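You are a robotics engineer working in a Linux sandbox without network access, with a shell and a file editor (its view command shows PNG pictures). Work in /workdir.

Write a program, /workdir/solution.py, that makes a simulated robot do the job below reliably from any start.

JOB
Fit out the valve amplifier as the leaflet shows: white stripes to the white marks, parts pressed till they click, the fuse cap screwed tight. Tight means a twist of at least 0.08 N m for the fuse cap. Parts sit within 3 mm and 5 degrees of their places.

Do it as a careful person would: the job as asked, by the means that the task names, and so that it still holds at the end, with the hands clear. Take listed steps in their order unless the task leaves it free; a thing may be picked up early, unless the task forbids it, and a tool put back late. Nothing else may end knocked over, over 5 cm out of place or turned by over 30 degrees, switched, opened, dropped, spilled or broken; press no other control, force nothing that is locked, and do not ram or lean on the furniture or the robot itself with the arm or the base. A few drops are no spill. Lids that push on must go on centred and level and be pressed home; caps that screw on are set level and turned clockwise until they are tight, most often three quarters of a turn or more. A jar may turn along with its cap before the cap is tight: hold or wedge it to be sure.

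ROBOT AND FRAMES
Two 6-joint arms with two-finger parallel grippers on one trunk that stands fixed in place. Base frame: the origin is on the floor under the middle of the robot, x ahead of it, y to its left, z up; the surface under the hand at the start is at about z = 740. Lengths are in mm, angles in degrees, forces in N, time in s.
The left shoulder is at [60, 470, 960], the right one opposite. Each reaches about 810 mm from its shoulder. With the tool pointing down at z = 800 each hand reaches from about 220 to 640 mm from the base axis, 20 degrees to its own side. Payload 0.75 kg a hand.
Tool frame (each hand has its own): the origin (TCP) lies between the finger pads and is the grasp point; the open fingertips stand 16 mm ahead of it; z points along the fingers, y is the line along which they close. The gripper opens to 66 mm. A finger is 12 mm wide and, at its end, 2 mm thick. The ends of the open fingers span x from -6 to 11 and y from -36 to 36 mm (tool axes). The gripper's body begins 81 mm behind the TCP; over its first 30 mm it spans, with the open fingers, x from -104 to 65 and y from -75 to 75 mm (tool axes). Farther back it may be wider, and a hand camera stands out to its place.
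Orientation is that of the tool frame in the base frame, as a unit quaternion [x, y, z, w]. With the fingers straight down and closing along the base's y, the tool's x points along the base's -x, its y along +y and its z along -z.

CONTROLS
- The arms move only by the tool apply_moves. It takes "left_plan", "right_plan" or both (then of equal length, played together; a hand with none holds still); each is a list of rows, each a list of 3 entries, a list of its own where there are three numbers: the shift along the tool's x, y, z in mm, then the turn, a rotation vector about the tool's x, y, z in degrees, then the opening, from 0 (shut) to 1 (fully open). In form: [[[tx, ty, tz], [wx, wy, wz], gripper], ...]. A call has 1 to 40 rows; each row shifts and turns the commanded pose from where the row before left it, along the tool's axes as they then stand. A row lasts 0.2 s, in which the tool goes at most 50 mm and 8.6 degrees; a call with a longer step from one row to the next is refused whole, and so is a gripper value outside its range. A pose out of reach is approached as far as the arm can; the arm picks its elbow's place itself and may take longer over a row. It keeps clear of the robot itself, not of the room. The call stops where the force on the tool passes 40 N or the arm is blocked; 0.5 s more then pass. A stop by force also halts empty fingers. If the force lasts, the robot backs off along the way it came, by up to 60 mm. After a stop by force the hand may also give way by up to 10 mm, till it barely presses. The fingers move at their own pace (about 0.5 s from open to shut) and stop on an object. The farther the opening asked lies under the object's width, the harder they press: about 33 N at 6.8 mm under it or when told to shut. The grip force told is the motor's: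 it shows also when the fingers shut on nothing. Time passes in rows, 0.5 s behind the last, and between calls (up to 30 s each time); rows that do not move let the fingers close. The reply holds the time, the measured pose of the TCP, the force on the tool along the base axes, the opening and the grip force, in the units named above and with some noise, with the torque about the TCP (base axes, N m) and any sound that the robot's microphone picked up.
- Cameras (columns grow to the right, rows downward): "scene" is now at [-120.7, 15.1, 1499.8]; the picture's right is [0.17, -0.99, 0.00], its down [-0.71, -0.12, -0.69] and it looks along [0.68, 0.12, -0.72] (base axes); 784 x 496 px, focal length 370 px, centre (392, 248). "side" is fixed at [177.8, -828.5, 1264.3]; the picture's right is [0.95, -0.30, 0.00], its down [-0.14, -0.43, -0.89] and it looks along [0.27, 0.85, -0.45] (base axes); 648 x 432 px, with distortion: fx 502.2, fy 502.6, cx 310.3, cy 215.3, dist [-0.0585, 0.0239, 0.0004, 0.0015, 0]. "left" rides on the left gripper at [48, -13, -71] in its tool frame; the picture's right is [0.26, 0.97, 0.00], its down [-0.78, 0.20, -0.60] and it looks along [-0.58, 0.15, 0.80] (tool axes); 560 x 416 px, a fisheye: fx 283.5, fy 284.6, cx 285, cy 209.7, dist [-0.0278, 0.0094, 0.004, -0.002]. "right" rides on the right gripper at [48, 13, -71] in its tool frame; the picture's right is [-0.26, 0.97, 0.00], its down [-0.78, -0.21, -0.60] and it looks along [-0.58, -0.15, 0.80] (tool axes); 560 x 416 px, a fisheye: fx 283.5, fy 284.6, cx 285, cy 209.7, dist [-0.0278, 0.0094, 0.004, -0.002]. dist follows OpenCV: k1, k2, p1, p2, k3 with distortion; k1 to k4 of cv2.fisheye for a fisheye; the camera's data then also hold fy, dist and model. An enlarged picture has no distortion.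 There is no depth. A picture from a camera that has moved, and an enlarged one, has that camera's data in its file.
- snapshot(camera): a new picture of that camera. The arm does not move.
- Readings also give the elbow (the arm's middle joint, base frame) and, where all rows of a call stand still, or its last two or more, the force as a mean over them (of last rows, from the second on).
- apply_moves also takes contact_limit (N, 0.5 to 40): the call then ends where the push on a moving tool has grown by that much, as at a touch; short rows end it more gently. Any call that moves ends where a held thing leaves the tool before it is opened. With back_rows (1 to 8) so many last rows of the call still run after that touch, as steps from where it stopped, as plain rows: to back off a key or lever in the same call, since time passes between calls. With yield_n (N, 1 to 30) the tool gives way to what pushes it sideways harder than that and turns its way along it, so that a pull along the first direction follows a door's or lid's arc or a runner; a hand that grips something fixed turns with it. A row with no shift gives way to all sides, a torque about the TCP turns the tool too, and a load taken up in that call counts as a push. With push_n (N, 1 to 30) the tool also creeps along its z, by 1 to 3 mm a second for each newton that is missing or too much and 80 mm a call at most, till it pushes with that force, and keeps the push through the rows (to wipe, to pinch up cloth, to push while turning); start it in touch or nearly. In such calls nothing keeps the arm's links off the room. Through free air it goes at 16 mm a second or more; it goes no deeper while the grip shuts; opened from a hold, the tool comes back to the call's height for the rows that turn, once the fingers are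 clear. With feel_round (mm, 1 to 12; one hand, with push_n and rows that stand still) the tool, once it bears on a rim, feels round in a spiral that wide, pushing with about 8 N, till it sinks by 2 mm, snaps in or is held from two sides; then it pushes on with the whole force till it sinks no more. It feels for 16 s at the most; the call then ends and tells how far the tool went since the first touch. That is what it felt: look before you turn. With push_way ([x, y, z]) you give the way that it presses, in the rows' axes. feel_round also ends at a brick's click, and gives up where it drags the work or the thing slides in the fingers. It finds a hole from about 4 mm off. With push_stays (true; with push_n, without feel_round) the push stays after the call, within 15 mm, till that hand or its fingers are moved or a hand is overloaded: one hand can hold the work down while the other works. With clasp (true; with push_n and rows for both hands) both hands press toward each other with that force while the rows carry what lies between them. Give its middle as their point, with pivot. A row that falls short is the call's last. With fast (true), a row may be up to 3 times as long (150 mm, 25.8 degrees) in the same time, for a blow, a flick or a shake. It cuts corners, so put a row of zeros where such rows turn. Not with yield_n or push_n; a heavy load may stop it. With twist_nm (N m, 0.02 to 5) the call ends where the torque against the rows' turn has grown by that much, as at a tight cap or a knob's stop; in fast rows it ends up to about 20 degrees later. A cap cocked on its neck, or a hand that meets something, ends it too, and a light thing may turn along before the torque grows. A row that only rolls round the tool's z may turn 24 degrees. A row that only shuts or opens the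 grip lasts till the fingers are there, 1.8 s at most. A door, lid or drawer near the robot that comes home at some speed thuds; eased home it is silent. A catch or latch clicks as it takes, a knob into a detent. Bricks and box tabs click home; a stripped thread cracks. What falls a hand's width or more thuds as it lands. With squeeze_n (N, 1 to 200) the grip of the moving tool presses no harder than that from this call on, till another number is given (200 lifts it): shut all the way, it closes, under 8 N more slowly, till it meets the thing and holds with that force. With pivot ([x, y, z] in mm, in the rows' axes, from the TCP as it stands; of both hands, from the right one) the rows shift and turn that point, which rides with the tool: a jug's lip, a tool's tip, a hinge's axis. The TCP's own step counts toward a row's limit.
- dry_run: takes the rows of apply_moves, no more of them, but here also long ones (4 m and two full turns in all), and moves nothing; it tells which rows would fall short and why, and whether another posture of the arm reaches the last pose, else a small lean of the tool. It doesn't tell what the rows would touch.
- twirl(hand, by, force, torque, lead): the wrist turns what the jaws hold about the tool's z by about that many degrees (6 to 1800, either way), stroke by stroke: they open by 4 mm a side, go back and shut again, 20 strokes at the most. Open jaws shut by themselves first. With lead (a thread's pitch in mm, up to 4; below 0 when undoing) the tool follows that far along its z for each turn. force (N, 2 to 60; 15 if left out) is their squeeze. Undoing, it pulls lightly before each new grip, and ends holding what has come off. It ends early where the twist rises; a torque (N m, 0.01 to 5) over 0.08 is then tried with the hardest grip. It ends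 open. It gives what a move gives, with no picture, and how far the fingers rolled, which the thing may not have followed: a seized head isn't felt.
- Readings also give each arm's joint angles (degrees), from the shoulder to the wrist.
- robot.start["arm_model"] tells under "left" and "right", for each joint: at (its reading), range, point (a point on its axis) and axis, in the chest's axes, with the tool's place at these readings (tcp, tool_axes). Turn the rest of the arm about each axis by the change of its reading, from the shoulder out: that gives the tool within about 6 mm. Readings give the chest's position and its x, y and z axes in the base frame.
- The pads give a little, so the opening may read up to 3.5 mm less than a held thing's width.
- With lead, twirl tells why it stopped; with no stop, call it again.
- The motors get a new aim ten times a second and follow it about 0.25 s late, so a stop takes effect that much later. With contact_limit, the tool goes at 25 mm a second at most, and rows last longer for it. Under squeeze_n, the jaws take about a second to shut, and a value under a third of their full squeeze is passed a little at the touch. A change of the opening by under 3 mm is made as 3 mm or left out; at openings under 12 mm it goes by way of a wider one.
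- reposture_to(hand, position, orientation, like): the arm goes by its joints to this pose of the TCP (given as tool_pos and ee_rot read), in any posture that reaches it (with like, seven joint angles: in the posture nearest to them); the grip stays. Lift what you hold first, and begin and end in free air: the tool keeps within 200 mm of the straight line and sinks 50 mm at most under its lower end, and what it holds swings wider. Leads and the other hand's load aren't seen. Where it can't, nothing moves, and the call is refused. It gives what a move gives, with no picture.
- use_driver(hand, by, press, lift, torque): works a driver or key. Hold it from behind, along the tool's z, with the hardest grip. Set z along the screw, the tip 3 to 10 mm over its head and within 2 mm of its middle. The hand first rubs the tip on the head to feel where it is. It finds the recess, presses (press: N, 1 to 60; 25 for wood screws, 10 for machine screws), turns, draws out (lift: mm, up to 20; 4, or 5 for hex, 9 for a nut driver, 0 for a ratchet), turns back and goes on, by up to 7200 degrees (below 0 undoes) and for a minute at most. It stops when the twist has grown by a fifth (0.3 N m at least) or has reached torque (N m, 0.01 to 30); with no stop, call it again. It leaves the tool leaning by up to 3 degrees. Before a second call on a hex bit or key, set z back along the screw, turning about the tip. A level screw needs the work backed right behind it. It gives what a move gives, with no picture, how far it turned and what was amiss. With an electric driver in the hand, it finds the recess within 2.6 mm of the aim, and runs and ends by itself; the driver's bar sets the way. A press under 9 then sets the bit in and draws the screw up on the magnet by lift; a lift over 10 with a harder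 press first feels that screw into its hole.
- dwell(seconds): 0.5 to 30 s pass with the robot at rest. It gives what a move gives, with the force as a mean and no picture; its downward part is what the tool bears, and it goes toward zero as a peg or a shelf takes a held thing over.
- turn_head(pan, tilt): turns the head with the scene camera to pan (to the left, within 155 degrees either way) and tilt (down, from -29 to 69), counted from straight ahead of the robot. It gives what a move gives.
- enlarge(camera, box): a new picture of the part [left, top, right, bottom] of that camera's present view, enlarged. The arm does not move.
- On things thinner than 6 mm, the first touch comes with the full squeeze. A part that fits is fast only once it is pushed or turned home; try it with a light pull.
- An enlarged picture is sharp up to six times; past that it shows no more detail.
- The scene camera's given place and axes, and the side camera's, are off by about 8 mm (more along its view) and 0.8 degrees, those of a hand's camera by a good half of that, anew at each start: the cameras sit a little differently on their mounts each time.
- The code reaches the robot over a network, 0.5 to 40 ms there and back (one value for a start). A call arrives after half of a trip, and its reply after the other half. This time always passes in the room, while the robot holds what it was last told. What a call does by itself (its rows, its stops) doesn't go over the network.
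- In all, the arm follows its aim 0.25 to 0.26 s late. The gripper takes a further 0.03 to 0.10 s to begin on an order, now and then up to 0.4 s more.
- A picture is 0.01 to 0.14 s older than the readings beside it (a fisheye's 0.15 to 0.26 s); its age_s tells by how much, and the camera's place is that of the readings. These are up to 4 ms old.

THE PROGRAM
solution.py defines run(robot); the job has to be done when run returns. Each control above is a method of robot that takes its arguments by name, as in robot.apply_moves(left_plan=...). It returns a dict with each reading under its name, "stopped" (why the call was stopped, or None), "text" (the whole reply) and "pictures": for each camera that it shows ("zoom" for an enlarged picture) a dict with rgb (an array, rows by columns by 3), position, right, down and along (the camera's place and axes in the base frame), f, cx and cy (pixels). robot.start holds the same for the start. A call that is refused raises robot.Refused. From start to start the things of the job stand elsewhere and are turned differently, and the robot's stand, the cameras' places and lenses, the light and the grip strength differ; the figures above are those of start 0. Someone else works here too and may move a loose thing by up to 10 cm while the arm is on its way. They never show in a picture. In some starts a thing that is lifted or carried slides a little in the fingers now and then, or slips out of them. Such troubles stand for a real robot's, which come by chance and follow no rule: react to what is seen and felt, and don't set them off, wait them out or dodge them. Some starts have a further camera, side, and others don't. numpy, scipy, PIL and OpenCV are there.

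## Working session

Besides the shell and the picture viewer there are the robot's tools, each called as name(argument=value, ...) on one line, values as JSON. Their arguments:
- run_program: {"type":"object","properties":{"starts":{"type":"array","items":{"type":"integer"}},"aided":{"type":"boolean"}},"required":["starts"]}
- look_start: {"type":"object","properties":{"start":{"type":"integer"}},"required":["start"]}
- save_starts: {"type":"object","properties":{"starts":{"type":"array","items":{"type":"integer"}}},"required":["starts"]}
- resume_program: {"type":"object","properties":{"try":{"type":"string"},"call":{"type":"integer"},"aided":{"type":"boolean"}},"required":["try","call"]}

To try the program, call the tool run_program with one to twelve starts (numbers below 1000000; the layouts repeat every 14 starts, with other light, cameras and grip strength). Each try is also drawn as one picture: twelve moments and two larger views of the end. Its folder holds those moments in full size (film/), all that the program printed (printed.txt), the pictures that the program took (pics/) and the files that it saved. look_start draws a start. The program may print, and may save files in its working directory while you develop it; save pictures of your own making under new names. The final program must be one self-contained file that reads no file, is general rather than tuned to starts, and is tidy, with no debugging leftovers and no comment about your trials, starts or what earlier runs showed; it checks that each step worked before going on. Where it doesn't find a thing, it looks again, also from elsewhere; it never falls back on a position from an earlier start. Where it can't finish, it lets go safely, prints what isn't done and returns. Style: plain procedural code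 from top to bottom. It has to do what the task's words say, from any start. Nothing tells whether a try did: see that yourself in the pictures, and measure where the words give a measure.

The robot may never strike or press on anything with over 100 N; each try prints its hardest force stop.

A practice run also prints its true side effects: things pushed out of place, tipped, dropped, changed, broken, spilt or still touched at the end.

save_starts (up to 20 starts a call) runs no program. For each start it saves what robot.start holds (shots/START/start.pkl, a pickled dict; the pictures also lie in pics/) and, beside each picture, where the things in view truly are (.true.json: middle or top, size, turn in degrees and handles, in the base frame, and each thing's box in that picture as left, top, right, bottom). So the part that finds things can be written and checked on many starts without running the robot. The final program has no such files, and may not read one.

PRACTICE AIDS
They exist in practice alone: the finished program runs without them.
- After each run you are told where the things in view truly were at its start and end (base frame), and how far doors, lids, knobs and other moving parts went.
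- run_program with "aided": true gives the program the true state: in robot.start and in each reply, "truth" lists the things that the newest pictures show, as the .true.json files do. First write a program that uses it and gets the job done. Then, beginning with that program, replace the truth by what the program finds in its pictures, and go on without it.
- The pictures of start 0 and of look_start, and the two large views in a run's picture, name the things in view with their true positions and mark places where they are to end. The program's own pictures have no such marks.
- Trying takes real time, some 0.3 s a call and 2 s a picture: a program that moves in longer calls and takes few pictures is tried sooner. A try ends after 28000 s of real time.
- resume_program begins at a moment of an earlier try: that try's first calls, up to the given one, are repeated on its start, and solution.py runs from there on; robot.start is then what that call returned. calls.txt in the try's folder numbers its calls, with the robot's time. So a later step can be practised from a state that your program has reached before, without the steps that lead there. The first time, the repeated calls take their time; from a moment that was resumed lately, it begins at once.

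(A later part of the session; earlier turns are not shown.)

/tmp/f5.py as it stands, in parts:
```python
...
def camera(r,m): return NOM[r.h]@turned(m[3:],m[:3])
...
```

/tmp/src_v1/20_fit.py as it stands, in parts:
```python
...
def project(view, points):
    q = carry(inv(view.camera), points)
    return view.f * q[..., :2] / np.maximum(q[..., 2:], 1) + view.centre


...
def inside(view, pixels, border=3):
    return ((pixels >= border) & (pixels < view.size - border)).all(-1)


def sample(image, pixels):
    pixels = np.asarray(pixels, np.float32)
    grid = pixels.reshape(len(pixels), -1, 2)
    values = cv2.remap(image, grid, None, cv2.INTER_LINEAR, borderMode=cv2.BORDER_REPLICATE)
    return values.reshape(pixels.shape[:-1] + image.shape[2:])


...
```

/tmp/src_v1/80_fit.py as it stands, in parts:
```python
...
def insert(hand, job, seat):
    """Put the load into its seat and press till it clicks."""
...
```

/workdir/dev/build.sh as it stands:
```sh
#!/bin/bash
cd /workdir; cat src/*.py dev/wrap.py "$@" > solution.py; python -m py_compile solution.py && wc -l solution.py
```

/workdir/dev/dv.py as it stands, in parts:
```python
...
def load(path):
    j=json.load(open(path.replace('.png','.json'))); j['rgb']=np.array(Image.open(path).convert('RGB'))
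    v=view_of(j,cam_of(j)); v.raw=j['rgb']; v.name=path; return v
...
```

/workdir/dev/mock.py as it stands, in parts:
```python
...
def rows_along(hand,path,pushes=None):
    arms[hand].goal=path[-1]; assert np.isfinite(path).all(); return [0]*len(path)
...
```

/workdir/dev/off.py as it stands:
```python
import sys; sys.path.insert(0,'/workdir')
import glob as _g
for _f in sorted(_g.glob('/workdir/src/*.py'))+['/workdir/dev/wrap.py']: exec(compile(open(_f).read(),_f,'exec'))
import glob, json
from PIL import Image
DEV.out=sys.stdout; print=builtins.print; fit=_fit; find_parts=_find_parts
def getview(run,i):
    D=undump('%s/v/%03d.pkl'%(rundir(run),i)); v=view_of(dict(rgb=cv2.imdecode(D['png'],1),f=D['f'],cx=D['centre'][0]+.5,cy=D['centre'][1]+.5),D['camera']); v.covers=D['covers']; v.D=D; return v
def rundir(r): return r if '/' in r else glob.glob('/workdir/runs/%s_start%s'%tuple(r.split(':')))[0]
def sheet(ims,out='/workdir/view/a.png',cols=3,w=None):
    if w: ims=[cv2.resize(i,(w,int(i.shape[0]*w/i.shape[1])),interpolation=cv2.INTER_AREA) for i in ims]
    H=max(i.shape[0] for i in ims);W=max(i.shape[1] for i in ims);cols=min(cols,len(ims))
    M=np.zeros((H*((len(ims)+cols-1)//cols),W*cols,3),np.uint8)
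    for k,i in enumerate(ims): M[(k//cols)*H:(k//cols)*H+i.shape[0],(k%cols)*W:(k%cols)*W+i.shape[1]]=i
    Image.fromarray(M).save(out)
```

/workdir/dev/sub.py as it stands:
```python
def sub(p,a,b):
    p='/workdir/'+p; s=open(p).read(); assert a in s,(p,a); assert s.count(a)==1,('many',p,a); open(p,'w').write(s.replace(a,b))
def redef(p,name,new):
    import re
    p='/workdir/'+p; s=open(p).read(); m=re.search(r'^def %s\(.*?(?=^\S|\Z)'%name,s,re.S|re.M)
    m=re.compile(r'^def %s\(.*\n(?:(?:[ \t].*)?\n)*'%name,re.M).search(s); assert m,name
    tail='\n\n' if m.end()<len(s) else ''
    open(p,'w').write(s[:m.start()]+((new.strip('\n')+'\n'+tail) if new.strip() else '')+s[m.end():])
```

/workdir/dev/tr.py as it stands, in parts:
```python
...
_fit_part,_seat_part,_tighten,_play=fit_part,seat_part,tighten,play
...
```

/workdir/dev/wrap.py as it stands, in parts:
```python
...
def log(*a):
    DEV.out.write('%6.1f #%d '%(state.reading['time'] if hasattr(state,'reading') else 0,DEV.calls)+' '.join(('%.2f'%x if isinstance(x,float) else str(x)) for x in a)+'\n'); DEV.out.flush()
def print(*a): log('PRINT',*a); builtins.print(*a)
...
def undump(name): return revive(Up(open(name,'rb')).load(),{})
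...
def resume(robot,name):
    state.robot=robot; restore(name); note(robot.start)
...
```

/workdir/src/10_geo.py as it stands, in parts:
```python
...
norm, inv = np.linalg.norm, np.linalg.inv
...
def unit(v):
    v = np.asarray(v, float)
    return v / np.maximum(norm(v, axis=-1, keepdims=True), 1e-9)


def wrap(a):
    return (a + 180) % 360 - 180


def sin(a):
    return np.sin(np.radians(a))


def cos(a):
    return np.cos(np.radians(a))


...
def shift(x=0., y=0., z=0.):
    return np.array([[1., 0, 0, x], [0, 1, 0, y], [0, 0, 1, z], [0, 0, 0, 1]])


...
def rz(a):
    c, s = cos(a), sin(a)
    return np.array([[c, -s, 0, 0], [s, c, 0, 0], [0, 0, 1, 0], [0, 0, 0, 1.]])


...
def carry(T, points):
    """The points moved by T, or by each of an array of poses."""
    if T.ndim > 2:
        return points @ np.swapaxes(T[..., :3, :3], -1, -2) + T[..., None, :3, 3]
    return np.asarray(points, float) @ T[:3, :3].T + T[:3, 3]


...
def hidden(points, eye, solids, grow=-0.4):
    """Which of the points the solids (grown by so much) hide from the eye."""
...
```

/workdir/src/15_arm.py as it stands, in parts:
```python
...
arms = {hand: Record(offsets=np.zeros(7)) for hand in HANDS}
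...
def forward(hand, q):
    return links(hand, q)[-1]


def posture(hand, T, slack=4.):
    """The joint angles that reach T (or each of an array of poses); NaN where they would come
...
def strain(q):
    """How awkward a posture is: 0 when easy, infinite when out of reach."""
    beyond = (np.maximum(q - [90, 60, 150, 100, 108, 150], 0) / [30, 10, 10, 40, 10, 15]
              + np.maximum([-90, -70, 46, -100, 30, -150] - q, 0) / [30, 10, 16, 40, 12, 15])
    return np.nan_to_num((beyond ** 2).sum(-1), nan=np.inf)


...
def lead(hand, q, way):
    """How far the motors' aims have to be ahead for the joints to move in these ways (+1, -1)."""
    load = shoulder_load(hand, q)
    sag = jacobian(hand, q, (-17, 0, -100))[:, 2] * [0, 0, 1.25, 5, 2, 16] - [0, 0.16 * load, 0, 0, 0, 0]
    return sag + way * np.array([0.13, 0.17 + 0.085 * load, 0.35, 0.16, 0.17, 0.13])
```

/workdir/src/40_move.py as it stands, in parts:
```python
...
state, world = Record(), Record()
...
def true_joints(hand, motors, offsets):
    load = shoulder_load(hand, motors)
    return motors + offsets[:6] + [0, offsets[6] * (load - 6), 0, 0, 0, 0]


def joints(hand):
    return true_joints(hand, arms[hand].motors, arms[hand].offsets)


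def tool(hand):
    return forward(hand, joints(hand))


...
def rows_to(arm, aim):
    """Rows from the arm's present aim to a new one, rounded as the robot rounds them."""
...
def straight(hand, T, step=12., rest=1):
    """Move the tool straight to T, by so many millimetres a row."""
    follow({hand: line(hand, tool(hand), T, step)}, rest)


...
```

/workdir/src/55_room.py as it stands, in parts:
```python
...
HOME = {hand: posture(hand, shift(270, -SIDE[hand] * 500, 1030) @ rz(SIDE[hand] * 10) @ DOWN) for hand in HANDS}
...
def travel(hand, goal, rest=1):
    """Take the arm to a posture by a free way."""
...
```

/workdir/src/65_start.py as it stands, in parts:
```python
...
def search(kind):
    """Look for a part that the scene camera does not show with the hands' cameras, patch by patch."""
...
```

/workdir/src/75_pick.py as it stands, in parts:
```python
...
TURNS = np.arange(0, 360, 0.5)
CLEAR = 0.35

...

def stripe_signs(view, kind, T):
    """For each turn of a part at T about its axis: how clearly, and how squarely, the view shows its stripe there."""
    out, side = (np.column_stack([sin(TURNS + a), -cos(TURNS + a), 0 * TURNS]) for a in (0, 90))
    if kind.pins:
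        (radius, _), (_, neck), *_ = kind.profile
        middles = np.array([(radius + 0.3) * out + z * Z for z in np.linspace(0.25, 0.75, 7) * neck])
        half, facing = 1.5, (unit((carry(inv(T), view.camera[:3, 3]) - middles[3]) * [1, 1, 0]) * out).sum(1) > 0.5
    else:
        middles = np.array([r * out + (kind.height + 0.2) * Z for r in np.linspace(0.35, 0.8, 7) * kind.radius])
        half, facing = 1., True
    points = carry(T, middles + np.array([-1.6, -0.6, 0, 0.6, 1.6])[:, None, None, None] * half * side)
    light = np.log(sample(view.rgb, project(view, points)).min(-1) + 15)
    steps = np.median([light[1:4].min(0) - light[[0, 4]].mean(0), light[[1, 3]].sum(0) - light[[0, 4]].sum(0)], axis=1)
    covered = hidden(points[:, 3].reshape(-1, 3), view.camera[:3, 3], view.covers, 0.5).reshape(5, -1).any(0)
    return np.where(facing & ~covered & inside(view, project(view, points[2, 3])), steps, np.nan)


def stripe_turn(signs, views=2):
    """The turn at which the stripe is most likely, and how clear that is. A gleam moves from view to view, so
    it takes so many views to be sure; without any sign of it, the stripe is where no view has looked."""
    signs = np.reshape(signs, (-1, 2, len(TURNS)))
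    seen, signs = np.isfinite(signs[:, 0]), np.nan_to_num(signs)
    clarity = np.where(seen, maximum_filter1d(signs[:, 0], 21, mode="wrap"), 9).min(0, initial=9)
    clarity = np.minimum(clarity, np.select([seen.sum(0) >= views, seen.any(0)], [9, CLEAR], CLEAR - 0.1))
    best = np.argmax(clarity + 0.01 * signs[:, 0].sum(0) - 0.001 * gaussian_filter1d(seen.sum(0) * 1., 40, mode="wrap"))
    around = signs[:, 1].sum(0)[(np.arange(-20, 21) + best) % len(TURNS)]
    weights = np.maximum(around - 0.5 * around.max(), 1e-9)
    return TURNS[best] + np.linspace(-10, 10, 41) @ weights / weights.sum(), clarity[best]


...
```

View /workdir/view/a.png

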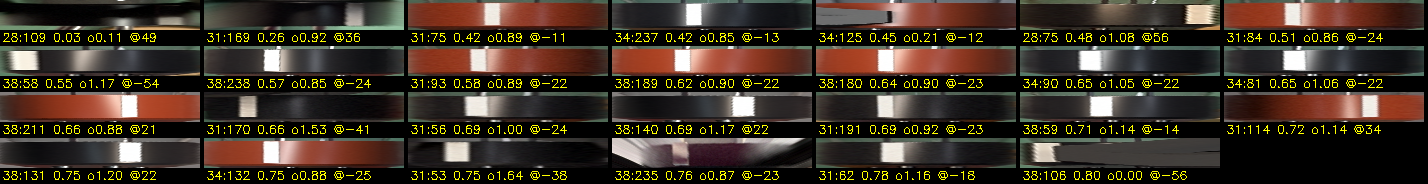

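```bash
cd /workdir; grep -E "drag|choose_handles|check_chassis \[|set_down" runs/024_start34/out.txt | head -9 | cut -c1-200; for s in 28 30 31 37 38; do grep -E " drag " runs/024_start$s/out.txt | cut -c1-150; done; python - <<'E'
import re,glob,collections
D=collections.defaultdict(list)
for f in sorted(glob.glob('/workdir/runs/02[04]_start*/out.txt')):
    L=open(f).read().splitlines(); last={}
    for l in L:
        m=re.search(r'fit v(\d+) \w+ <genexpr> score ([\d.]+)',l)
        if m: last[m[1]]=max(last.get(m[1],0),float(m[2]))
        m=re.search(r"pick_up \[\] \('([^']+)'",l)
        if m: D[m[1]]+=list(last.values()); last={}
        if 'TROUBLE' in l: last={}
for k,v in D.items(): print(k,sorted(v))
D=collections.defaultdict(list)
for f in sorted(glob.glob('/workdir/runs/024_start*/out.txt')):
    for l in open(f):
        m=re.search(r'JOB \d+ (.*)',l)
        if m: k=m[1]
        if 'line_up [' in l: D[k].append(0)
        if 'bear_down' in l and D[k] and re.search(r"'\w+', (\d+)\]",l) and int(re.search(r"'\w+', (\d+)\]",l)[1]) in (43,32,12,4,2,6,61,5): D[k][-1]+=1
for k,v in D.items(): print(k,v)
E
```

```text
 116.2 #58 set_down ['right'] [ 340.  -123.2  740. ] cpu 0.1
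 116.2 #58 choose_handles [] [('left', array([-105.,  -18.,   12.]), 0, 0.3), ('right', array([105., -18.,  12.]), 15, 1.0)] cpu 0.1
 136.3 #67 TROUBLE a move was stopped (stopped in row 3 (left hand): the force on the tool passed its limit at 40 N (the readings are from after the stop); the commanded pose is now the measured one) 
 149.0 #74 check_chassis [] (np.float64(20.1), array([534.5,  59.8, 788. ,  -0. ,  -0. , -90.1])) cpu 0.5
 168.5 #82 choose_handles [] [('left', array([-105.,  -18.,   12.]), 0, 0.3), ('right', array([105., -18.,  12.]), 15, 0.5)] cpu 0.1
 194.5 #99 drag [] (array([343.5,  54.7, 788. ,   0. ,   0. , -90. ]), [28.9, 28.9]) cpu 0.1
 207.0 #106 check_chassis [] (np.float64(1.4), array([342.5,  55.4, 788. ,   0. ,   0. , -89.9])) cpu 0.5
 244.2 #123 set_down ['right'] [ 290.  -173.2  740. ] cpu 0.5
 415.3 #250 check_chassis [] (np.float64(0.1), array([342.4,  55.5, 788. ,   0. ,   0. , -89.9])) cpu 0.6
 128.9 #69 drag [] (array([346.6,  58.2, 788. ,   0. ,   0. ,  90.2]), [17.9, 50.2]) cpu 0.1
 117.9 #63 drag [] (array([ 394.4,   27.2,  788. ,   -0. ,   -0. , -179.5]), [28.1, 17.7]) cpu 0.1
 125.5 #69 drag [] (array([343. ,  36.5, 788. ,  -0. ,  -0. , -90.3]), [28.8, 28.8]) cpu 0.1
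 121.1 #63 drag [] (array([ 396.9,   29.6,  788. ,   -0. ,   -0. , -179.3]), [36.9, 17.9]) cpu 0.1
 120.3 #62 drag [] (array([397.7,  38.3, 788. ,   0. ,   0. ,   1.3]), [17.4, 27.9]) cpu 0.1
transformer cover [0.85, 0.88, 0.92, 0.94, 0.94, 0.94, 0.95, 0.96, 0.97, 0.97, 0.97, 0.97, 0.99]
fuse [0.37, 0.37, 0.39, 0.4, 0.41, 0.42, 0.42, 0.45, 0.48, 0.5, 0.53, 0.54]
fuse cap [0.47, 0.48, 0.51, 0.52, 0.54, 0.57, 0.57, 0.58, 0.62, 0.63]
grey knob [0.41, 0.42, 0.43, 0.44, 0.44, 0.45, 0.47, 0.47, 0.48, 0.48, 0.49, 0.52, 0.55, 0.57]
capacitor [0.72, 0.76, 0.78, 0.78, 0.81, 0.85, 0.85, 0.86, 0.87, 0.88]
small valve [0.37, 0.56, 0.58, 0.58, 0.59, 0.61, 0.63, 0.64, 0.65, 0.65, 0.67, 0.69, 0.71, 0.72]
brown-based valve [0.59, 0.59, 0.64, 0.69, 0.7, 0.76, 0.77]
screen [0.52, 0.57, 0.65, 0.81, 0.82, 0.85]
large valve [0.49, 0.52, 0.58, 0.59, 0.6, 0.63, 0.64, 0.64, 0.68]
black knob [0.56, 0.57, 0.58, 0.6, 0.62, 0.64]
transformer cover [2, 2, 2, 2, 2, 2]
fuse [1, 1, 1, 15, 2, 3, 1]
fuse cap [2, 2, 2, 2, 15]
capacitor [1, 1, 2, 15, 15, 2, 10, 1, 1, 1, 1, 1]
small valve [1, 15, 1, 1, 2, 1, 1, 1, 2]
brown-based valve [1, 1, 1]
screen [2, 2, 2, 2, 2, 2]
large valve [1, 1, 1, 1, 1, 1]
black knob [1, 1, 1]
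grey knob [1, 1, 2, 1, 1, 1]
```

```bash
cd /workdir; export OMP_NUM_THREADS=1 OPENBLAS_NUM_THREADS=1; python - <<'E'
import sys; sys.path.insert(0,'/workdir/dev')
from sub import *
redef('src/75_pick.py','stripe_signs','''
def stripe_signs(view, kind, T):
    """For each turn of a part at T about its axis, how clearly the view shows its stripe there, or NaN where it
    doesn't show that side. The stripe is an even, pale bar; a gleam on a valve's base fades towards its edges."""
    out, side = (np.column_stack([sin(TURNS + a), -cos(TURNS + a), 0 * TURNS]) for a in (0, 90))
    if kind.pins:
        (radius, _), (_, neck), *_ = kind.profile
        middles = np.array([(radius + 0.3) * out + z * Z for z in np.linspace(0.2, 0.8, 9) * neck])
        width, facing = 3.1, (unit((carry(inv(T), view.camera[:3, 3]) - middles[4]) * [1, 1, 0]) * out).sum(1) > 0.5
    else:
        middles = np.array([r * out + (kind.height + 0.2) * Z for r in np.linspace(0.35, 0.8, 9) * kind.radius])
        width, facing = 2.2, True
    points = carry(T, middles + np.linspace(-width, width, 7)[:, None, None, None] * side)
    light = np.log(sample(view.rgb, project(view, points)).min(-1) + 15)
    fading = np.ptp(light[2:5], axis=0) + np.maximum(light[[1, 5]] - light[[0, 6]], 0).mean(0)
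    steps = light[2:5].min(0) - light[[1, 5]].mean(0) - fading * bool(kind.pins)
    covered = hidden(points[::3].reshape(-1, 3), view.camera[:3, 3], view.covers, 0.5).reshape(3, 9, -1).any(0)
    clarity = np.sort(np.where(covered | ~inside(view, project(view, points[3])), -9, steps), 0)[-3 if kind.pins else 4]
    return np.where(facing & (clarity > -9), np.maximum(clarity, 0), np.nan)
''')
redef('src/75_pick.py','stripe_turn','''
def stripe_turn(signs):
    """The turn at which some views show the stripe, and in how many of them; if in none, where they saw least."""
    seen, signs = np.isfinite(signs), np.nan_to_num(signs)
    near = maximum_filter1d(signs, 21, mode="wrap")
    if near.max() < CLEAR:
        return TURNS[gaussian_filter1d(seen.any(0) + 0.01 * seen.sum(0), 20, mode="wrap").argmin()], 0
    best = np.argmax((near * (near >= CLEAR)).sum(0) + 0.01 * signs.sum(0))
    weights = np.maximum(signs - 0.5 * near, 0).sum(0)[(np.arange(-20, 21) + best) % len(TURNS)]
    return TURNS[best] + np.linspace(-10, 10, 41) @ weights / weights.sum(), (near[:, best] >= CLEAR).sum()
''')
sub('src/75_pick.py','CLEAR = 0.35','CLEAR = 0.18')
E
cat > /tmp/st4.py <<'E'
exec(open('/workdir/dev/off.py').read())
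state.reading={'time':0}
for s in (28,31,34,38):
    out=''
    for f in sorted(glob.glob('/workdir/runs/024_start%d/v/*_stripe.pkl'%s)):
        i=int(f[-14:-11]); S=undump(f)
        v=getview('024:%d'%s,i); v.covers=S['covers']; sg=stripe_signs(v,S['kind'],S['T']); t,n=stripe_turn([sg])
        if n or not S['kind'].pins: out+=' %d%s:%.1f(%.2f)'%(i,S['kind'].name[0] if S['kind'].pins else S['kind'].name[0].upper(),wrap(t),np.nanmax(sg))
    print(s,out)
E
python /tmp/st4.py; python - <<'E'
import json,glob
for f in sorted(glob.glob('/workdir/shots/*/pics/*scene.true.json'))[:30]:
    t=json.load(open(f)); t=t if isinstance(t,list) else t['things']
    print([(x['centre'],x.get('tilt')) for x in t if x['name'].endswith('fuse')],end=' ')
E
```

```text
28  64s:-100.0(1.08) 65s:-99.2(1.13) 75s:-145.6(0.47) 76s:-141.0(0.92) 84s:2.0(1.42) 85s:1.5(0.96) 93s:0.3(1.28) 94s:-0.5(0.95) 112s:-34.0(1.28) 114s:0.5(1.06) 115s:-0.2(1.54) 124s:-0.1(1.08) 125s:-0.8(1.55)
31  52s:56.1(1.06) 53s:53.0(0.80) 55s:-0.5(1.13) 56s:-2.0(0.67) 62s:-85.5(0.79) 67b:150.4(0.89) 75b:-124.7(0.43) 83b:-0.6(0.84) 84b:-1.2(0.49) 92b:0.4(0.86) 93b:-0.3(0.56) 114b:-168.5(0.71) 115b:-168.9(1.09) 136l:143.8(1.05) 144l:-1.3(1.05) 145l:-1.3(1.05) 153l:-0.3(0.99) 154l:-0.0(1.04) 169l:-45.2(0.26) 170l:-44.6(0.70) 172l:1.2(0.78) 173l:0.3(0.98) 187l:167.0(1.34) 188l:165.9(1.10) 190l:0.3(0.96) 191l:-0.3(0.68) 193B:91.9(1.25) 194B:-2.0(1.53) 195B:1.0(0.79) 196G:-153.5(0.56) 197G:3.5(0.69) 198G:2.0(0.43) 199G:-141.5(0.60) 200G:-4.8(0.32) 201G:-1.1(0.36)
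34  24G:40.7(0.70) 71s:-89.9(1.37) 72s:-89.5(1.37) 80s:0.2(1.39) 81s:-0.1(0.65) 89s:0.1(1.42) 90s:-0.4(0.65) 107s:169.2(0.99) 108s:169.9(1.08) 110s:0.5(0.80) 111s:-0.1(1.50) 120s:-143.5(1.05) 121s:-141.7(1.18) 132b:177.4(0.74) 133b:178.4(1.26) 141b:0.3(1.19) 142b:0.1(1.26) 150b:0.1(1.22) 151b:-0.1(1.25) 171b:132.3(0.85) 172b:132.2(1.17) 192l:173.7(1.35) 193l:173.9(1.50) 201l:-0.2(1.46) 202l:-0.0(1.37) 210l:-0.1(1.48) 211l:-0.0(1.42) 229l:56.5(1.18) 230l:55.6(1.36) 237l:-126.0(0.43) 239B:-84.0(0.66) 240B:3.3(1.42) 241B:0.1(0.79) 242G:165.7(0.63) 243G:-6.0(0.68) 244G:4.5(0.48) 245G:61.3(0.67) 246G:-1.6(0.68) 247G:-1.0(0.50)
38  58s:-167.7(0.55) 59s:-171.7(0.73) 70s:-178.9(1.33) 71s:-178.7(1.25) 79s:-0.2(1.28) 80s:-0.3(0.81) 88s:-0.0(1.27) 89s:-0.6(0.82) 122s:-163.9(1.07) 123s:-164.6(1.38) 131s:-0.1(0.75) 132s:-0.0(1.41) 140s:0.1(0.70) 141s:0.1(1.47) 156s:-78.4(0.95) 158s:-0.3(1.50) 160s:0.1(1.28) 161s:-0.7(1.12) 170b:-146.7(1.04) 171b:-146.5(1.13) 179b:-0.0(1.02) 180b:-0.8(0.63) 188b:0.1(1.03) 189b:-0.7(0.62) 211b:-135.9(0.65) 212b:-136.8(1.33) 231l:-149.0(1.18) 232l:-148.6(1.10) 235l:-100.0(0.77) 237l:-2.0(1.22) 238l:-2.2(0.56) 240B:38.6(1.19) 241B:-1.3(0.86) 242B:2.3(0.75) 243G:47.0(0.53) 244G:-4.7(0.39) 245G:-0.4(0.59) 246G:-111.8(0.44) 247G:-0.9(0.52) 248G:1.2(0.39)
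[([555.0, -180.0, 764.0], 0)] [([558.0, -207.0, 764.0], 0)] [([560.0, -168.0, 764.0], 0)] [([570.0, -187.0, 764.0], 0)] [([570.0, -175.0, 764.0], 0)] [([567.0, -198.0, 764.0], 0)] [([555.0, -180.0, 764.0], 0)] [([557.0, -194.0, 764.0], 0)] [([555.0, -180.0, 764.0], 0)] [([555.0, -180.0, 764.0], 0)] [([567.0, -171.0, 764.0], 0)] [([531.0, -198.0, 764.0], 0)] [([571.0, -241.0, 764.0], 0)] [([556.0, -175.0, 764.0], 0)] 
```

```bash
cd /workdir; python - <<'E'
import re,glob,collections
D=collections.defaultdict(list)
for f in sorted(glob.glob('/workdir/runs/024_start*/out.txt')):
    for l in open(f):
        m=re.search(r'JOB \d+ (.*)',l)
        if m: k=m[1]
        if 'line_up [' in l: D[k].append('')
        m=re.search(r"bear_down \['\w+', (?:np.float64\()?([-\d.]+)\)?(?:, (\d+))?\] \(array\(\[([^\]]*)\]",l)
        if m and D[k]:
            v=[float(x) for x in m[3].split(',')]; D[k][-1]+=' %s>%.1f'%(m[1] if not m[2] else m[2]+'N',v[2])+('(%.1f)'%(v[0]**2+v[1]**2)**.5 if '.' not in m[1] else '')
for k,v in D.items():
    print(k)
    for x in v[:7]: print('   ',x[:150])
E
```

```text
transformer cover
     43>42.7(1.4) 32>31.8(0.5) -2>-0.8(1.0) -0.9>1.1
     43>38.3(1.7) 32>34.3(0.9) -2>0.5(0.1) 0.4>0.5
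     43>43.0(0.4) 32>33.8(1.0) -2>-0.3(1.6) -0.4>-0.2
     43>43.2(0.2) 32>32.4(1.1) -2>-0.9(0.5) -1.0>-0.9
     43>43.7(1.5) 32>32.6(0.5) -2>0.4(0.1) 0.3>0.4
     43>44.5(0.4) 32>32.3(0.4) -2>0.9(0.9) 0.8>1.0
fuse
     12>12.7(2.3) -2>11.6(7.1) 4N>12.2 12.1>12.5 -2>-2.7(0.8) -2.8>-4.1
     12>11.7(0.6) -2>-2.0(0.6) -2.1>-2.2
     12>13.3(0.0) -2>4.0(0.6) 4N>-0.7 -0.8>-0.7
     12>17.6(0.0) 12>17.9(0.6) 12>17.9(1.1) 12>17.4(1.7) 12>17.3(1.0) 12>17.8(0.7) 12>17.7(0.1) 12>17.8(0.8) 12>17.6(0.8) 12>17.6(1.1) 12>17.4(1.4) 12>17.
     12>18.6(2.1) 12>11.6(1.2) -2>1.0(6.2) 4N>0.9 0.8>1.2
     12>21.3(5.0) 12>20.4(4.1) 12>13.1(1.9) -2>2.6(1.3) 4N>0.0 -0.1>-0.2
     12>11.1(0.4) -2>-1.9(1.6) -2.0>-2.1
fuse cap
     12>7.5(1.7) 4>7.9(1.8) 4N>8.0 7.9>7.9
     12>12.6(0.6) 4>5.6(0.3) 5.5>5.7
     12>11.7(0.1) 4>5.5(0.1) 5.4>5.6
     12>11.8(1.7) 4>5.8(0.7) 5.7>5.7
     12>17.6(4.0) 12>18.1(2.2) 12>18.0(1.8) 12>17.6(2.8) 12>17.9(2.5) 12>17.5(2.1) 12>17.7(2.6) 12>17.4(2.3) 12>17.1(4.3) 12>17.5(2.3) 12>17.8(2.7) 12>16.
capacitor
     4>6.7(0.6) -2>3.9(0.3) 5N>3.1 10N>-0.9 -1.0>-0.4
     4>5.3(0.3) -2>3.1(1.6) 5N>-0.8 -0.9>-0.6
     4>8.0(0.3) 4>7.8(1.9) -2>4.7(2.5) 5N>4.3 10N>-0.8 -0.9>-0.8
     4>11.3(2.2) 4>11.3(2.0) 4>10.0(4.1) 4>10.4(3.8) 4>10.8(3.4) 4>10.8(3.6) 4>10.9(2.8) 4>9.9(4.5) 4>10.8(1.4) 4>9.5(1.8) 4>9.7(2.6) 4>10.4(2.9) 4>10.7(3
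     4>9.7(3.4) 4>9.3(2.4) 4>9.2(2.4) 4>9.4(2.3) 4>9.6(3.5) 4>9.8(3.0) 4>9.6(3.4) 4>9.5(3.0) 4>9.2(1.9) 4>9.3(1.1) 4>9.6(2.0) 4>9.9(1.7) 4>10.2(2.6) 4>10.
     4>8.1(1.0) 4>7.7(1.5) -2>7.5(2.6) 5N>7.4 10N>7.3 15N>7.0 20N>5.2 25N>-8.5 -8.6>-7.8 -2>-3.0(3.2) 8N>-11.2(4.4) -11.3>-11.3 -2>-1.4(1.0) 8N>-16.6(7.6)
     4>8.2(0.8) 4>8.4(0.6) 4>12.3(1.6) 4>12.1(1.5) 4>12.2(1.6) 4>8.9(1.4) 4>10.7(2.0) 4>12.2(2.6) 4>10.6(0.6) 4>6.5(1.6) -2>4.8(0.9) 5N>0.8 0.7>0.9
small valve
     2>3.3(0.3) -2>3.2(0.4) 5N>3.1 10N>3.2 15N>2.2 2.1>2.0
     2>7.7(1.4) 2>7.9(1.1) 2>8.1(1.4) 2>8.0(1.1) 2>7.5(2.1) 2>7.4(0.7) 2>7.4(0.8) 2>7.5(1.7) 2>7.5(1.7) 2>7.2(2.3) 2>7.1(1.4) 2>7.0(0.2) 2>6.9(0.3) 2>6.9(
     2>4.6(1.2) -2>4.4(2.0) 5N>4.1 10N>3.9 3.8>3.9
     2>2.6(2.0) -2>2.8(2.8) 5N>2.7 10N>1.2 1.1>1.2
     2>8.7(1.4) 2>4.0(1.2) -2>3.6(1.4) 5N>3.6 10N>3.6 15N>3.6 20N>2.0 1.9>1.8
     2>3.4(0.2) -2>3.2(0.9) 5N>3.0 10N>1.9 1.8>1.9
     2>4.3(0.7) -2>4.1(1.2) 5N>4.0 10N>3.6 15N>2.0 1.9>1.9
brown-based valve
     6>6.9(0.5) -2>0.4(0.3) 5N>0.4(0.4) 10N>0.2(0.5) 15N>-0.6(0.6) -0.7>-0.5
     6>7.3(0.4) -2>0.7(0.4) 5N>0.5(0.7) 10N>0.4(0.6) 15N>0.3(0.6) 20N>-0.5(1.0) -0.6>-0.6
     6>5.8(0.4) -2>2.3(0.1) 5N>2.1 10N>2.0 15N>0.9 0.8>1.0
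screen
     61>62.1(0.5) 5>5.7(1.1) -2>1.1(0.9) 5N>0.8 10N>0.7(0.8) 15N>-0.3(0.8) -0.4>-0.6
     61>62.3(0.4) 5>5.9(1.4) -2>0.4(0.7) 5N>0.1(0.7) 10N>-0.3(0.4) 15N>-5.0(0.7) -5.1>-5.2
     61>62.1(2.1) 5>8.4(1.8) -2>1.5(2.0) 5N>1.3 10N>0.6 15N>-0.4(0.7) -0.5>-0.6
     61>59.8(0.3) 5>5.4(0.5) -2>-0.1(0.5) 5N>-0.2(0.7) 10N>-0.3(0.6) 15N>-1.2(0.4) -1.3>-1.2
     61>62.2(0.7) 5>6.5(0.4) -2>0.5(0.6) 5N>-0.1(1.8) 10N>-0.2(1.9) 15N>-1.3(1.3) -1.4>-1.1
     61>59.5(2.5) 5>5.9(0.9) -2>0.6(1.7) 5N>0.3(1.7) 10N>-0.5(0.7) 15N>-1.4(1.6) -1.5>-1.5
large valve
     6>7.4(0.1) -2>2.0(0.6) 5N>1.9 10N>1.9 15N>0.7 0.6>0.8
     6>4.0(0.1) -2>1.8(0.4) 5N>1.8 10N>1.7 15N>1.0 0.9>0.8
     6>7.1(0.5) -2>1.7(0.4) 5N>1.6 10N>1.4 15N>0.6 0.5>0.5
     6>9.2(0.5) -2>2.3(1.2) 5N>2.3 10N>2.2 15N>1.0 0.9>1.0
     6>3.4(1.0) -2>1.9(0.9) 5N>1.8 10N>1.2 1.1>0.8
     6>3.2(0.4) -2>2.9(2.9) 5N>2.9 10N>2.6 15N>1.6 1.5>1.9
black knob
     5>6.5(0.2) -2>1.0(0.3) 5N>0.8 10N>-0.4(0.5) -0.5>-0.5
     5>5.2(0.8) -2>0.3(0.8) 5N>0.0(0.9) 10N>-0.9(1.2) -1.0>-1.0
     5>5.6(0.9) -2>-0.2(0.9) 5N>-0.5(0.9) 10N>-1.6(1.1) -1.7>-1.4
grey knob
     5>6.3(0.4) -2>1.9(0.4) 5N>1.7 10N>0.9 0.8>0.8
     5>4.4(0.3) -2>0.7(0.2) 5N>-0.5(0.1) -0.6>-0.5
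     5>12.0(1.4) 5>6.9(1.0) -2>1.4(1.6) 5N>1.0 10N>-0.1(1.1) -0.2>0.1
     5>5.2(0.4) -2>1.8(0.5) 5N>0.7 0.6>0.6
     5>4.7(0.4) -2>0.2(0.7) 5N>-0.9(0.6) -1.0>-0.7
     5>2.0(0.4) -2>-0.1(0.4) 5N>-1.0(0.1) -1.1>-0.8
```

```bash
cd /workdir; cat > /tmp/go.py <<'E'
np.set_printoptions(precision=2)
@session
def run(robot):
    resume(robot,'/workdir/runs/024_start30/ck0232.pkl')
    hand='left'; arm=arms[hand]; load=arm.load
    def step(q,gain,tag,seat,n=2):
        before=joints(hand); path=np.linspace(before,q,n+1)[1:]
        _play({hand:rows_along(hand,path)},1); now=joints(hand); short=q-now
        arm.trim[(arm.way>0).astype(int),range(6)]+=gain*short*(np.abs(q-before)>0.02)
        e=(inv(seat)@tool(hand)@load.pose)[:3,3]
        log(tag,'foot',e,'want',q-before,'short',short)
    for place,turn in (((73,62),0),((-105,-18),90),((0,-70),200)):
        seat=world.chassis@shift(*place,70)
        spins=np.array([rz(s) for s in range(0,360,30)]); qs=posture(hand,seat@spins@inv(load.pose)); seat=seat@spins[np.argmin(strain(qs)+np.nan_to_num(np.abs(qs[:,5]-turn+100))/500)]
        for gain in (1,.6):
            travel(hand,HOME[hand]); travel(hand,posture(hand,seat@shift(z=22)@inv(load.pose)),2)
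            log('--- gain',gain,joints(hand),'trim',arm.trim.ravel())
            for h in (16,11,7,4,2,0,-2,-4,-6,10,6,3,1,-1,-3):
                step(posture(hand,seat@shift(z=h)@inv(load.pose),0),gain,'h%d'%h,seat@shift(z=h))
E
sh dev/build.sh dev/tr.py /tmp/go.py
```

```text
2553 solution.py
```

resume_program(try="024_start30", call=232)

```text
start 30: the program ran to its end; ended at 505 s after 35 calls; force stops 0; side effects: amp capacitor is still touched; picture: runs/025_start30/film.png
truly, at the start (base frame, mm): amplifier chassis middle [523.0, 44.0, 789.0], turned -168.0 degrees; fuse middle [555.0, -180.0, 764.0], turned -90.0 degrees; transformer cover middle [609.0, -327.0, 776.0], turned -83.0 degrees; large valve middle [568.0, 254.0, 768.0], turned -27.0 degrees; large valve middle [646.0, 421.0, 767.0], turned -114.0 degrees; brown-based valve middle [713.0, 404.0, 765.0], turned 122.0 degrees; small valve middle [685.0, 319.0, 758.0], turned 158.0 degrees; small valve middle [543.0, 397.0, 758.0], turned -172.0 degrees; valve screen middle [367.0, 306.0, 758.0], turned -165.0 degrees; valve screen middle [456.0, 365.0, 766.0], turned -80.0 degrees; capacitor middle [680.0, -209.0, 763.0], turned -175.0 degrees; capacitor middle [633.0, -241.0, 763.0], turned 124.0 degrees; grey knob middle [422.0, -145.0, 757.0], turned 15.0 degrees; black knob middle [496.0, -254.0, 757.0], turned -153.0 degrees; grey knob middle [281.0, -264.0, 749.0], turned 11.0 degrees; fuse cap middle [520.0, -337.0, 760.0], turned 5.0 degrees
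truly, at the end (base frame, mm): amplifier chassis middle [395.0, 27.0, 789.0], turned 180.0 degrees; fuse middle [277.0, -34.0, 804.0], turned 149.0 degrees; transformer cover middle [500.0, -26.0, 816.0], turned -1.0 degrees; large valve middle [568.0, 254.0, 768.0], turned -27.0 degrees; large valve middle [646.0, 421.0, 767.0], turned -114.0 degrees; brown-based valve middle [713.0, 404.0, 765.0], turned 122.0 degrees; small valve middle [685.0, 319.0, 758.0], turned 158.0 degrees; small valve middle [543.0, 397.0, 758.0], turned -172.0 degrees; valve screen middle [367.0, 306.0, 758.0], turned -165.0 degrees; valve screen middle [456.0, 365.0, 766.0], turned -80.0 degrees; capacitor middle [271.0, 501.0, 1007.0], turned -91.0 degrees; capacitor middle [370.0, -35.0, 818.0], turned 134.0 degrees; grey knob middle [422.0, -145.0, 757.0], turned 15.0 degrees; black knob middle [496.0, -254.0, 757.0], turned -153.0 degrees; grey knob middle [281.0, -264.0, 749.0], turned 11.0 degrees; fuse cap middle [277.0, -34.0, 813.0], turned -173.0 degrees
CRASH 
                                  ~~~~~^^^^^^^^^^^^^^^^^^^^^^
  File "solution.py", line 812, in paced
    fine = np.vstack([np.linspace(a, b, int(np.abs(b - a).max() / 3) + 2)[:-1]
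                                        ~~~^^^^^^^^^^^^^^^^^^^^^^^^^
ValueError: cannot convert float NaN to integer
```

```bash
cd /workdir; grep -E "foot|---" runs/025_start30/out.txt | cut -d' ' -f4- | sed -e 's/  */ /g' | cut -c1-170
```

```text
--- gain 1 [ 62.93 50.21 34.9 -0.14 95.58 -102.28] trim [-0.01 -0.09 -0.15 0.05 0.03 0.07 0.05 -0.01 -0.1 0.02 -0.05 -0. ]
h16 foot [-0.95 0.7 -2.52] want [ 0.14 -0.22 1.16 0.15 -1.64 0.05] short [ 0.13 0.04 -0.56 -0.05 0.39 0.25]
h11 foot [-0.24 -0.19 2.48] want [ 0.13 -0.09 0.64 -0.05 -0.69 0.25] short [ 0.02 -0.1 0.66 -0.05 -0.65 0.15]
h7 foot [ 1.08 0.24 -0.74] want [ 0.02 -0.17 1.56 -0.05 -1.48 0.15] short [-0. -0.15 0.13 -0.06 0.17 -0.45]
h4 foot [-0.23 -1.66 -0.8 ] want [-0. -0.18 0.78 -0.06 -0.43 -0.45] short [-0.2 0.46 -1.02 0.14 0.6 -0.35]
h2 foot [-0.2 -1.66 0.28] want [-0.2 0.44 -0.61 0.14 0.21 -0.35] short [-0.11 0.25 -0.41 -0.06 0.09 0.25]
h0 foot [-0.66 -0.35 -0. ] want [-0.11 0.24 -0.01 -0.06 -0.3 0.25] short [ 0.02 -0.06 0.12 -0.05 -0.26 0.15]
h-2 foot [-0.1 1.11 2.12] want [ 0.02 -0.07 0.51 -0.05 -0.65 0.15] short [-0. -0.1 0.6 0.24 -0.45 -0.25]
h-4 foot [1.27 2.1 2.39] want [-0. -0.1 0.98 0.24 -0.83 -0.25] short [ 0.02 -0.06 0.57 0.25 -0.07 -0.25]
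h-6 foot [-0.34 1.09 -1.64] want [ 0.02 -0.06 0.94 0.25 -0.45 -0.25] short [ 0.17 -0.02 -0.27 -0.13 0.32 0.35]
h10 foot [ 1.95 -1.69 0.08] want [ 0.17 0.1 -3.55 -0.13 3.49 0.35] short [-0.17 -0.25 0.48 -0.15 -0.15 0.15]
h6 foot [-1.75 -0.36 -3.31] want [-0.17 -0.31 1.37 -0.15 -0.97 0.15] short [ 0.06 -0.07 -0.51 -0.04 0.13 0.15]
h3 foot [0.36 0.47 1.27] want [ 0.06 -0.1 0.13 -0.04 -0.48 0.15] short [ 0.04 0.28 -0.3 -0.04 0.3 -0.15]
h1 foot [ 0.28 -0.32 2.38] want [ 0.04 0.27 0.11 -0.04 -0.09 -0.15] short [-0.07 0.17 0.13 0.05 -0.17 -0.05]
h-1 foot [ 1.72 -0.55 0.99] want [-0.07 0.16 0.53 0.05 -0.56 -0.05] short [-0.06 -0.08 0.34 -0.15 -0.02 -0.05]
h-3 foot [ 0.28 -0.27 2.69] want [-0.06 -0.09 0.73 -0.15 -0.4 -0.05] short [-0.06 -0.05 0.61 0.05 -0.55 -0.05]
--- gain 0.60 [ 63.14 50.83 33.2 0.06 96.23 -102.38] trim [-0.03 -0.08 0.62 0.03 -0.05 0.04 -0.04 -0.3 0.02 -0.04 -0.51 0.07]
h16 foot [ 0.09 0.37 -2.53] want [-0.08 -0.84 2.87 -0.05 -2.28 0.15] short [ 0.05 -0.53 0.52 -0.04 -0.24 0.05]
h11 foot [-0.42 1.13 -0.6 ] want [ 0.05 -0.66 1.73 -0.04 -1.32 0.05] short [ 0.05 0.07 -0.26 0.16 0.25 -0.15]
h7 foot [-0.94 0.68 -0.89] want [ 0.05 0. 0.65 0.16 -0.58 -0.15] short [-0. 0.2 -0.55 0.24 0.33 -0.05]
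h4 foot [-0.89 -0.47 0.07] want [-0. 0.16 0.1 0.24 -0.27 -0.05] short [ 0.02 0.2 -0.36 -0.05 0.04 0.25]
h2 foot [-0.32 -0.33 -0.8 ] want [ 0.02 0.18 0.06 -0.05 -0.36 0.25] short [ 0.01 0.04 -0.23 -0.06 0.1 0.25]
h0 foot [-0.81 -0.28 0.11] want [ 0.01 0.03 0.18 -0.06 -0.29 0.25] short [ 0.03 -0.1 0.21 -0.05 -0.35 -0.15]
h-2 foot [0.99 0.59 2.38] want [ 0.03 -0.1 0.6 -0.05 -0.74 -0.15] short [-0.01 0.23 0.02 0.04 0.15 -0.15]
h-4 foot [-0.19 -0.04 1.18] want [-0.01 0.23 0.4 0.04 -0.23 -0.15] short [-0.1 0.28 -0.3 0.24 0.14 0.05]
h-6 foot [ 0.17 -0.63 1.59] want [-0.1 0.28 0.07 0.24 -0.24 0.05] short [-0.05 0.13 0.05 -0.04 -0.14 -0.15]
h10 foot [-1.36 -0.8 -5.81] want [-0.05 0.25 -3.23 -0.04 3.03 -0.15] short [ 0.01 0.07 -1.24 -0.05 0.81 -0.15]
h6 foot [ 0.44 0.05 -1.22] want [ 0.01 0. -0.35 -0.05 -0.01 -0.15] short [ 0.01 -0.55 0.81 -0.06 -0.47 -0.05]
h3 foot [2.66 1.54 1.66] want [ 0.01 -0.58 1.44 -0.06 -1.07 -0.05] short [-0. -0.57 1.4 0.04 -0.43 -0.05]
h1 foot [0.51 0.6 0.89] want [-0. -0.59 1.81 0.04 -0.83 -0.05] short [ 0.01 0.32 -0.44 0.04 0.47 -0.05]
h-1 foot [-0.16 -0.29 -0.32] want [ 0.01 0.31 -0.04 0.04 0.08 -0.05] short [ 0.01 -0.04 0.02 -0.06 -0.07 -0.05]
h-3 foot [-1.26 -0.81 0.88] want [ 0.01 -0.05 0.41 -0.06 -0.45 -0.05] short [ 0.01 -0.03 0.22 -0.06 -0.55 0.35]
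```

```bash
cd /workdir; cat > /tmp/go.py <<'E'
np.set_printoptions(precision=2)
@session
def run(robot):
    resume(robot,'/workdir/runs/024_start30/ck0232.pkl')
    hand='left'; arm=arms[hand]; load=arm.load
    for place in ((73,62),(-60,-70)):
        seat=world.chassis@shift(*place,70)
        spins=np.array([rz(s) for s in range(0,360,30)]); qs=posture(hand,seat@spins@inv(load.pose)); seat=seat@spins[np.argmin(strain(qs))]
        travel(hand,posture(hand,seat@shift(z=40)@inv(load.pose)),2); arm.trim*=0
        straight(hand,seat@shift(z=25)@inv(load.pose),4); arm.trim*=0
        log('---',joints(hand))
        for h in list(range(24,8,-1))+list(range(6,-20,-3)):
            q=posture(hand,seat@shift(z=h)@inv(load.pose),0)
            rows=rows_to(arm,forward(hand,2*q-true_joints(hand,q,arm.offsets)+lead(hand,q,0)))
            _play({hand:rows},1)
            log('foot',h,(inv(seat@shift(z=h))@tool(hand)@load.pose)[:3,3],'short',q-joints(hand),'raw',np.delete(state.reading['left_joint angles'],2)[[1,2,4]])
E
sh dev/build.sh dev/tr.py /tmp/go.py
```

```text
2550 solution.py
```

resume_program(try="024_start30", call=232)

```text
start 30: the program ran to its end; ended at 502 s after 54 calls; force stops 0; side effects: amp capacitor is still touched; picture: runs/026_start30/film.png
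truly, at the start (base frame, mm): amplifier chassis middle [523.0, 44.0, 789.0], turned -168.0 degrees; fuse middle [555.0, -180.0, 764.0], turned -90.0 degrees; transformer cover middle [609.0, -327.0, 776.0], turned -83.0 degrees; large valve middle [568.0, 254.0, 768.0], turned -27.0 degrees; large valve middle [646.0, 421.0, 767.0], turned -114.0 degrees; brown-based valve middle [713.0, 404.0, 765.0], turned 122.0 degrees; small valve middle [685.0, 319.0, 758.0], turned 158.0 degrees; small valve middle [543.0, 397.0, 758.0], turned -172.0 degrees; valve screen middle [367.0, 306.0, 758.0], turned -165.0 degrees; valve screen middle [456.0, 365.0, 766.0], turned -80.0 degrees; capacitor middle [680.0, -209.0, 763.0], turned -175.0 degrees; capacitor middle [633.0, -241.0, 763.0], turned 124.0 degrees; grey knob middle [422.0, -145.0, 757.0], turned 15.0 degrees; black knob middle [496.0, -254.0, 757.0], turned -153.0 degrees; grey knob middle [281.0, -264.0, 749.0], turned 11.0 degrees; fuse cap middle [520.0, -337.0, 760.0], turned 5.0 degrees
truly, at the end (base frame, mm): amplifier chassis middle [395.0, 27.0, 789.0], turned 180.0 degrees; transformer cover middle [500.0, -26.0, 816.0], turned -1.0 degrees; large valve middle [568.0, 254.0, 768.0], turned -27.0 degrees; large valve middle [646.0, 421.0, 767.0], turned -114.0 degrees; brown-based valve middle [713.0, 404.0, 765.0], turned 122.0 degrees; small valve middle [685.0, 319.0, 758.0], turned 158.0 degrees; small valve middle [543.0, 397.0, 758.0], turned -172.0 degrees; valve screen middle [367.0, 306.0, 758.0], turned -165.0 degrees; valve screen middle [456.0, 365.0, 766.0], turned -80.0 degrees; capacitor middle [457.0, 96.0, 879.0], turned 23.0 degrees; capacitor middle [370.0, -35.0, 818.0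], turned 134.0 degrees; grey knob middle [422.0, -145.0, 757.0], turned 15.0 degrees; black knob middle [496.0, -254.0, 757.0], turned -153.0 degrees; grey knob middle [281.0, -264.0, 749.0], turned 11.0 degrees; fuse cap middle [277.0, -34.0, 813.0], turned -173.0 degrees; valve board middle [560.0, 385.0, 752.0], turned -90.0 degrees
```

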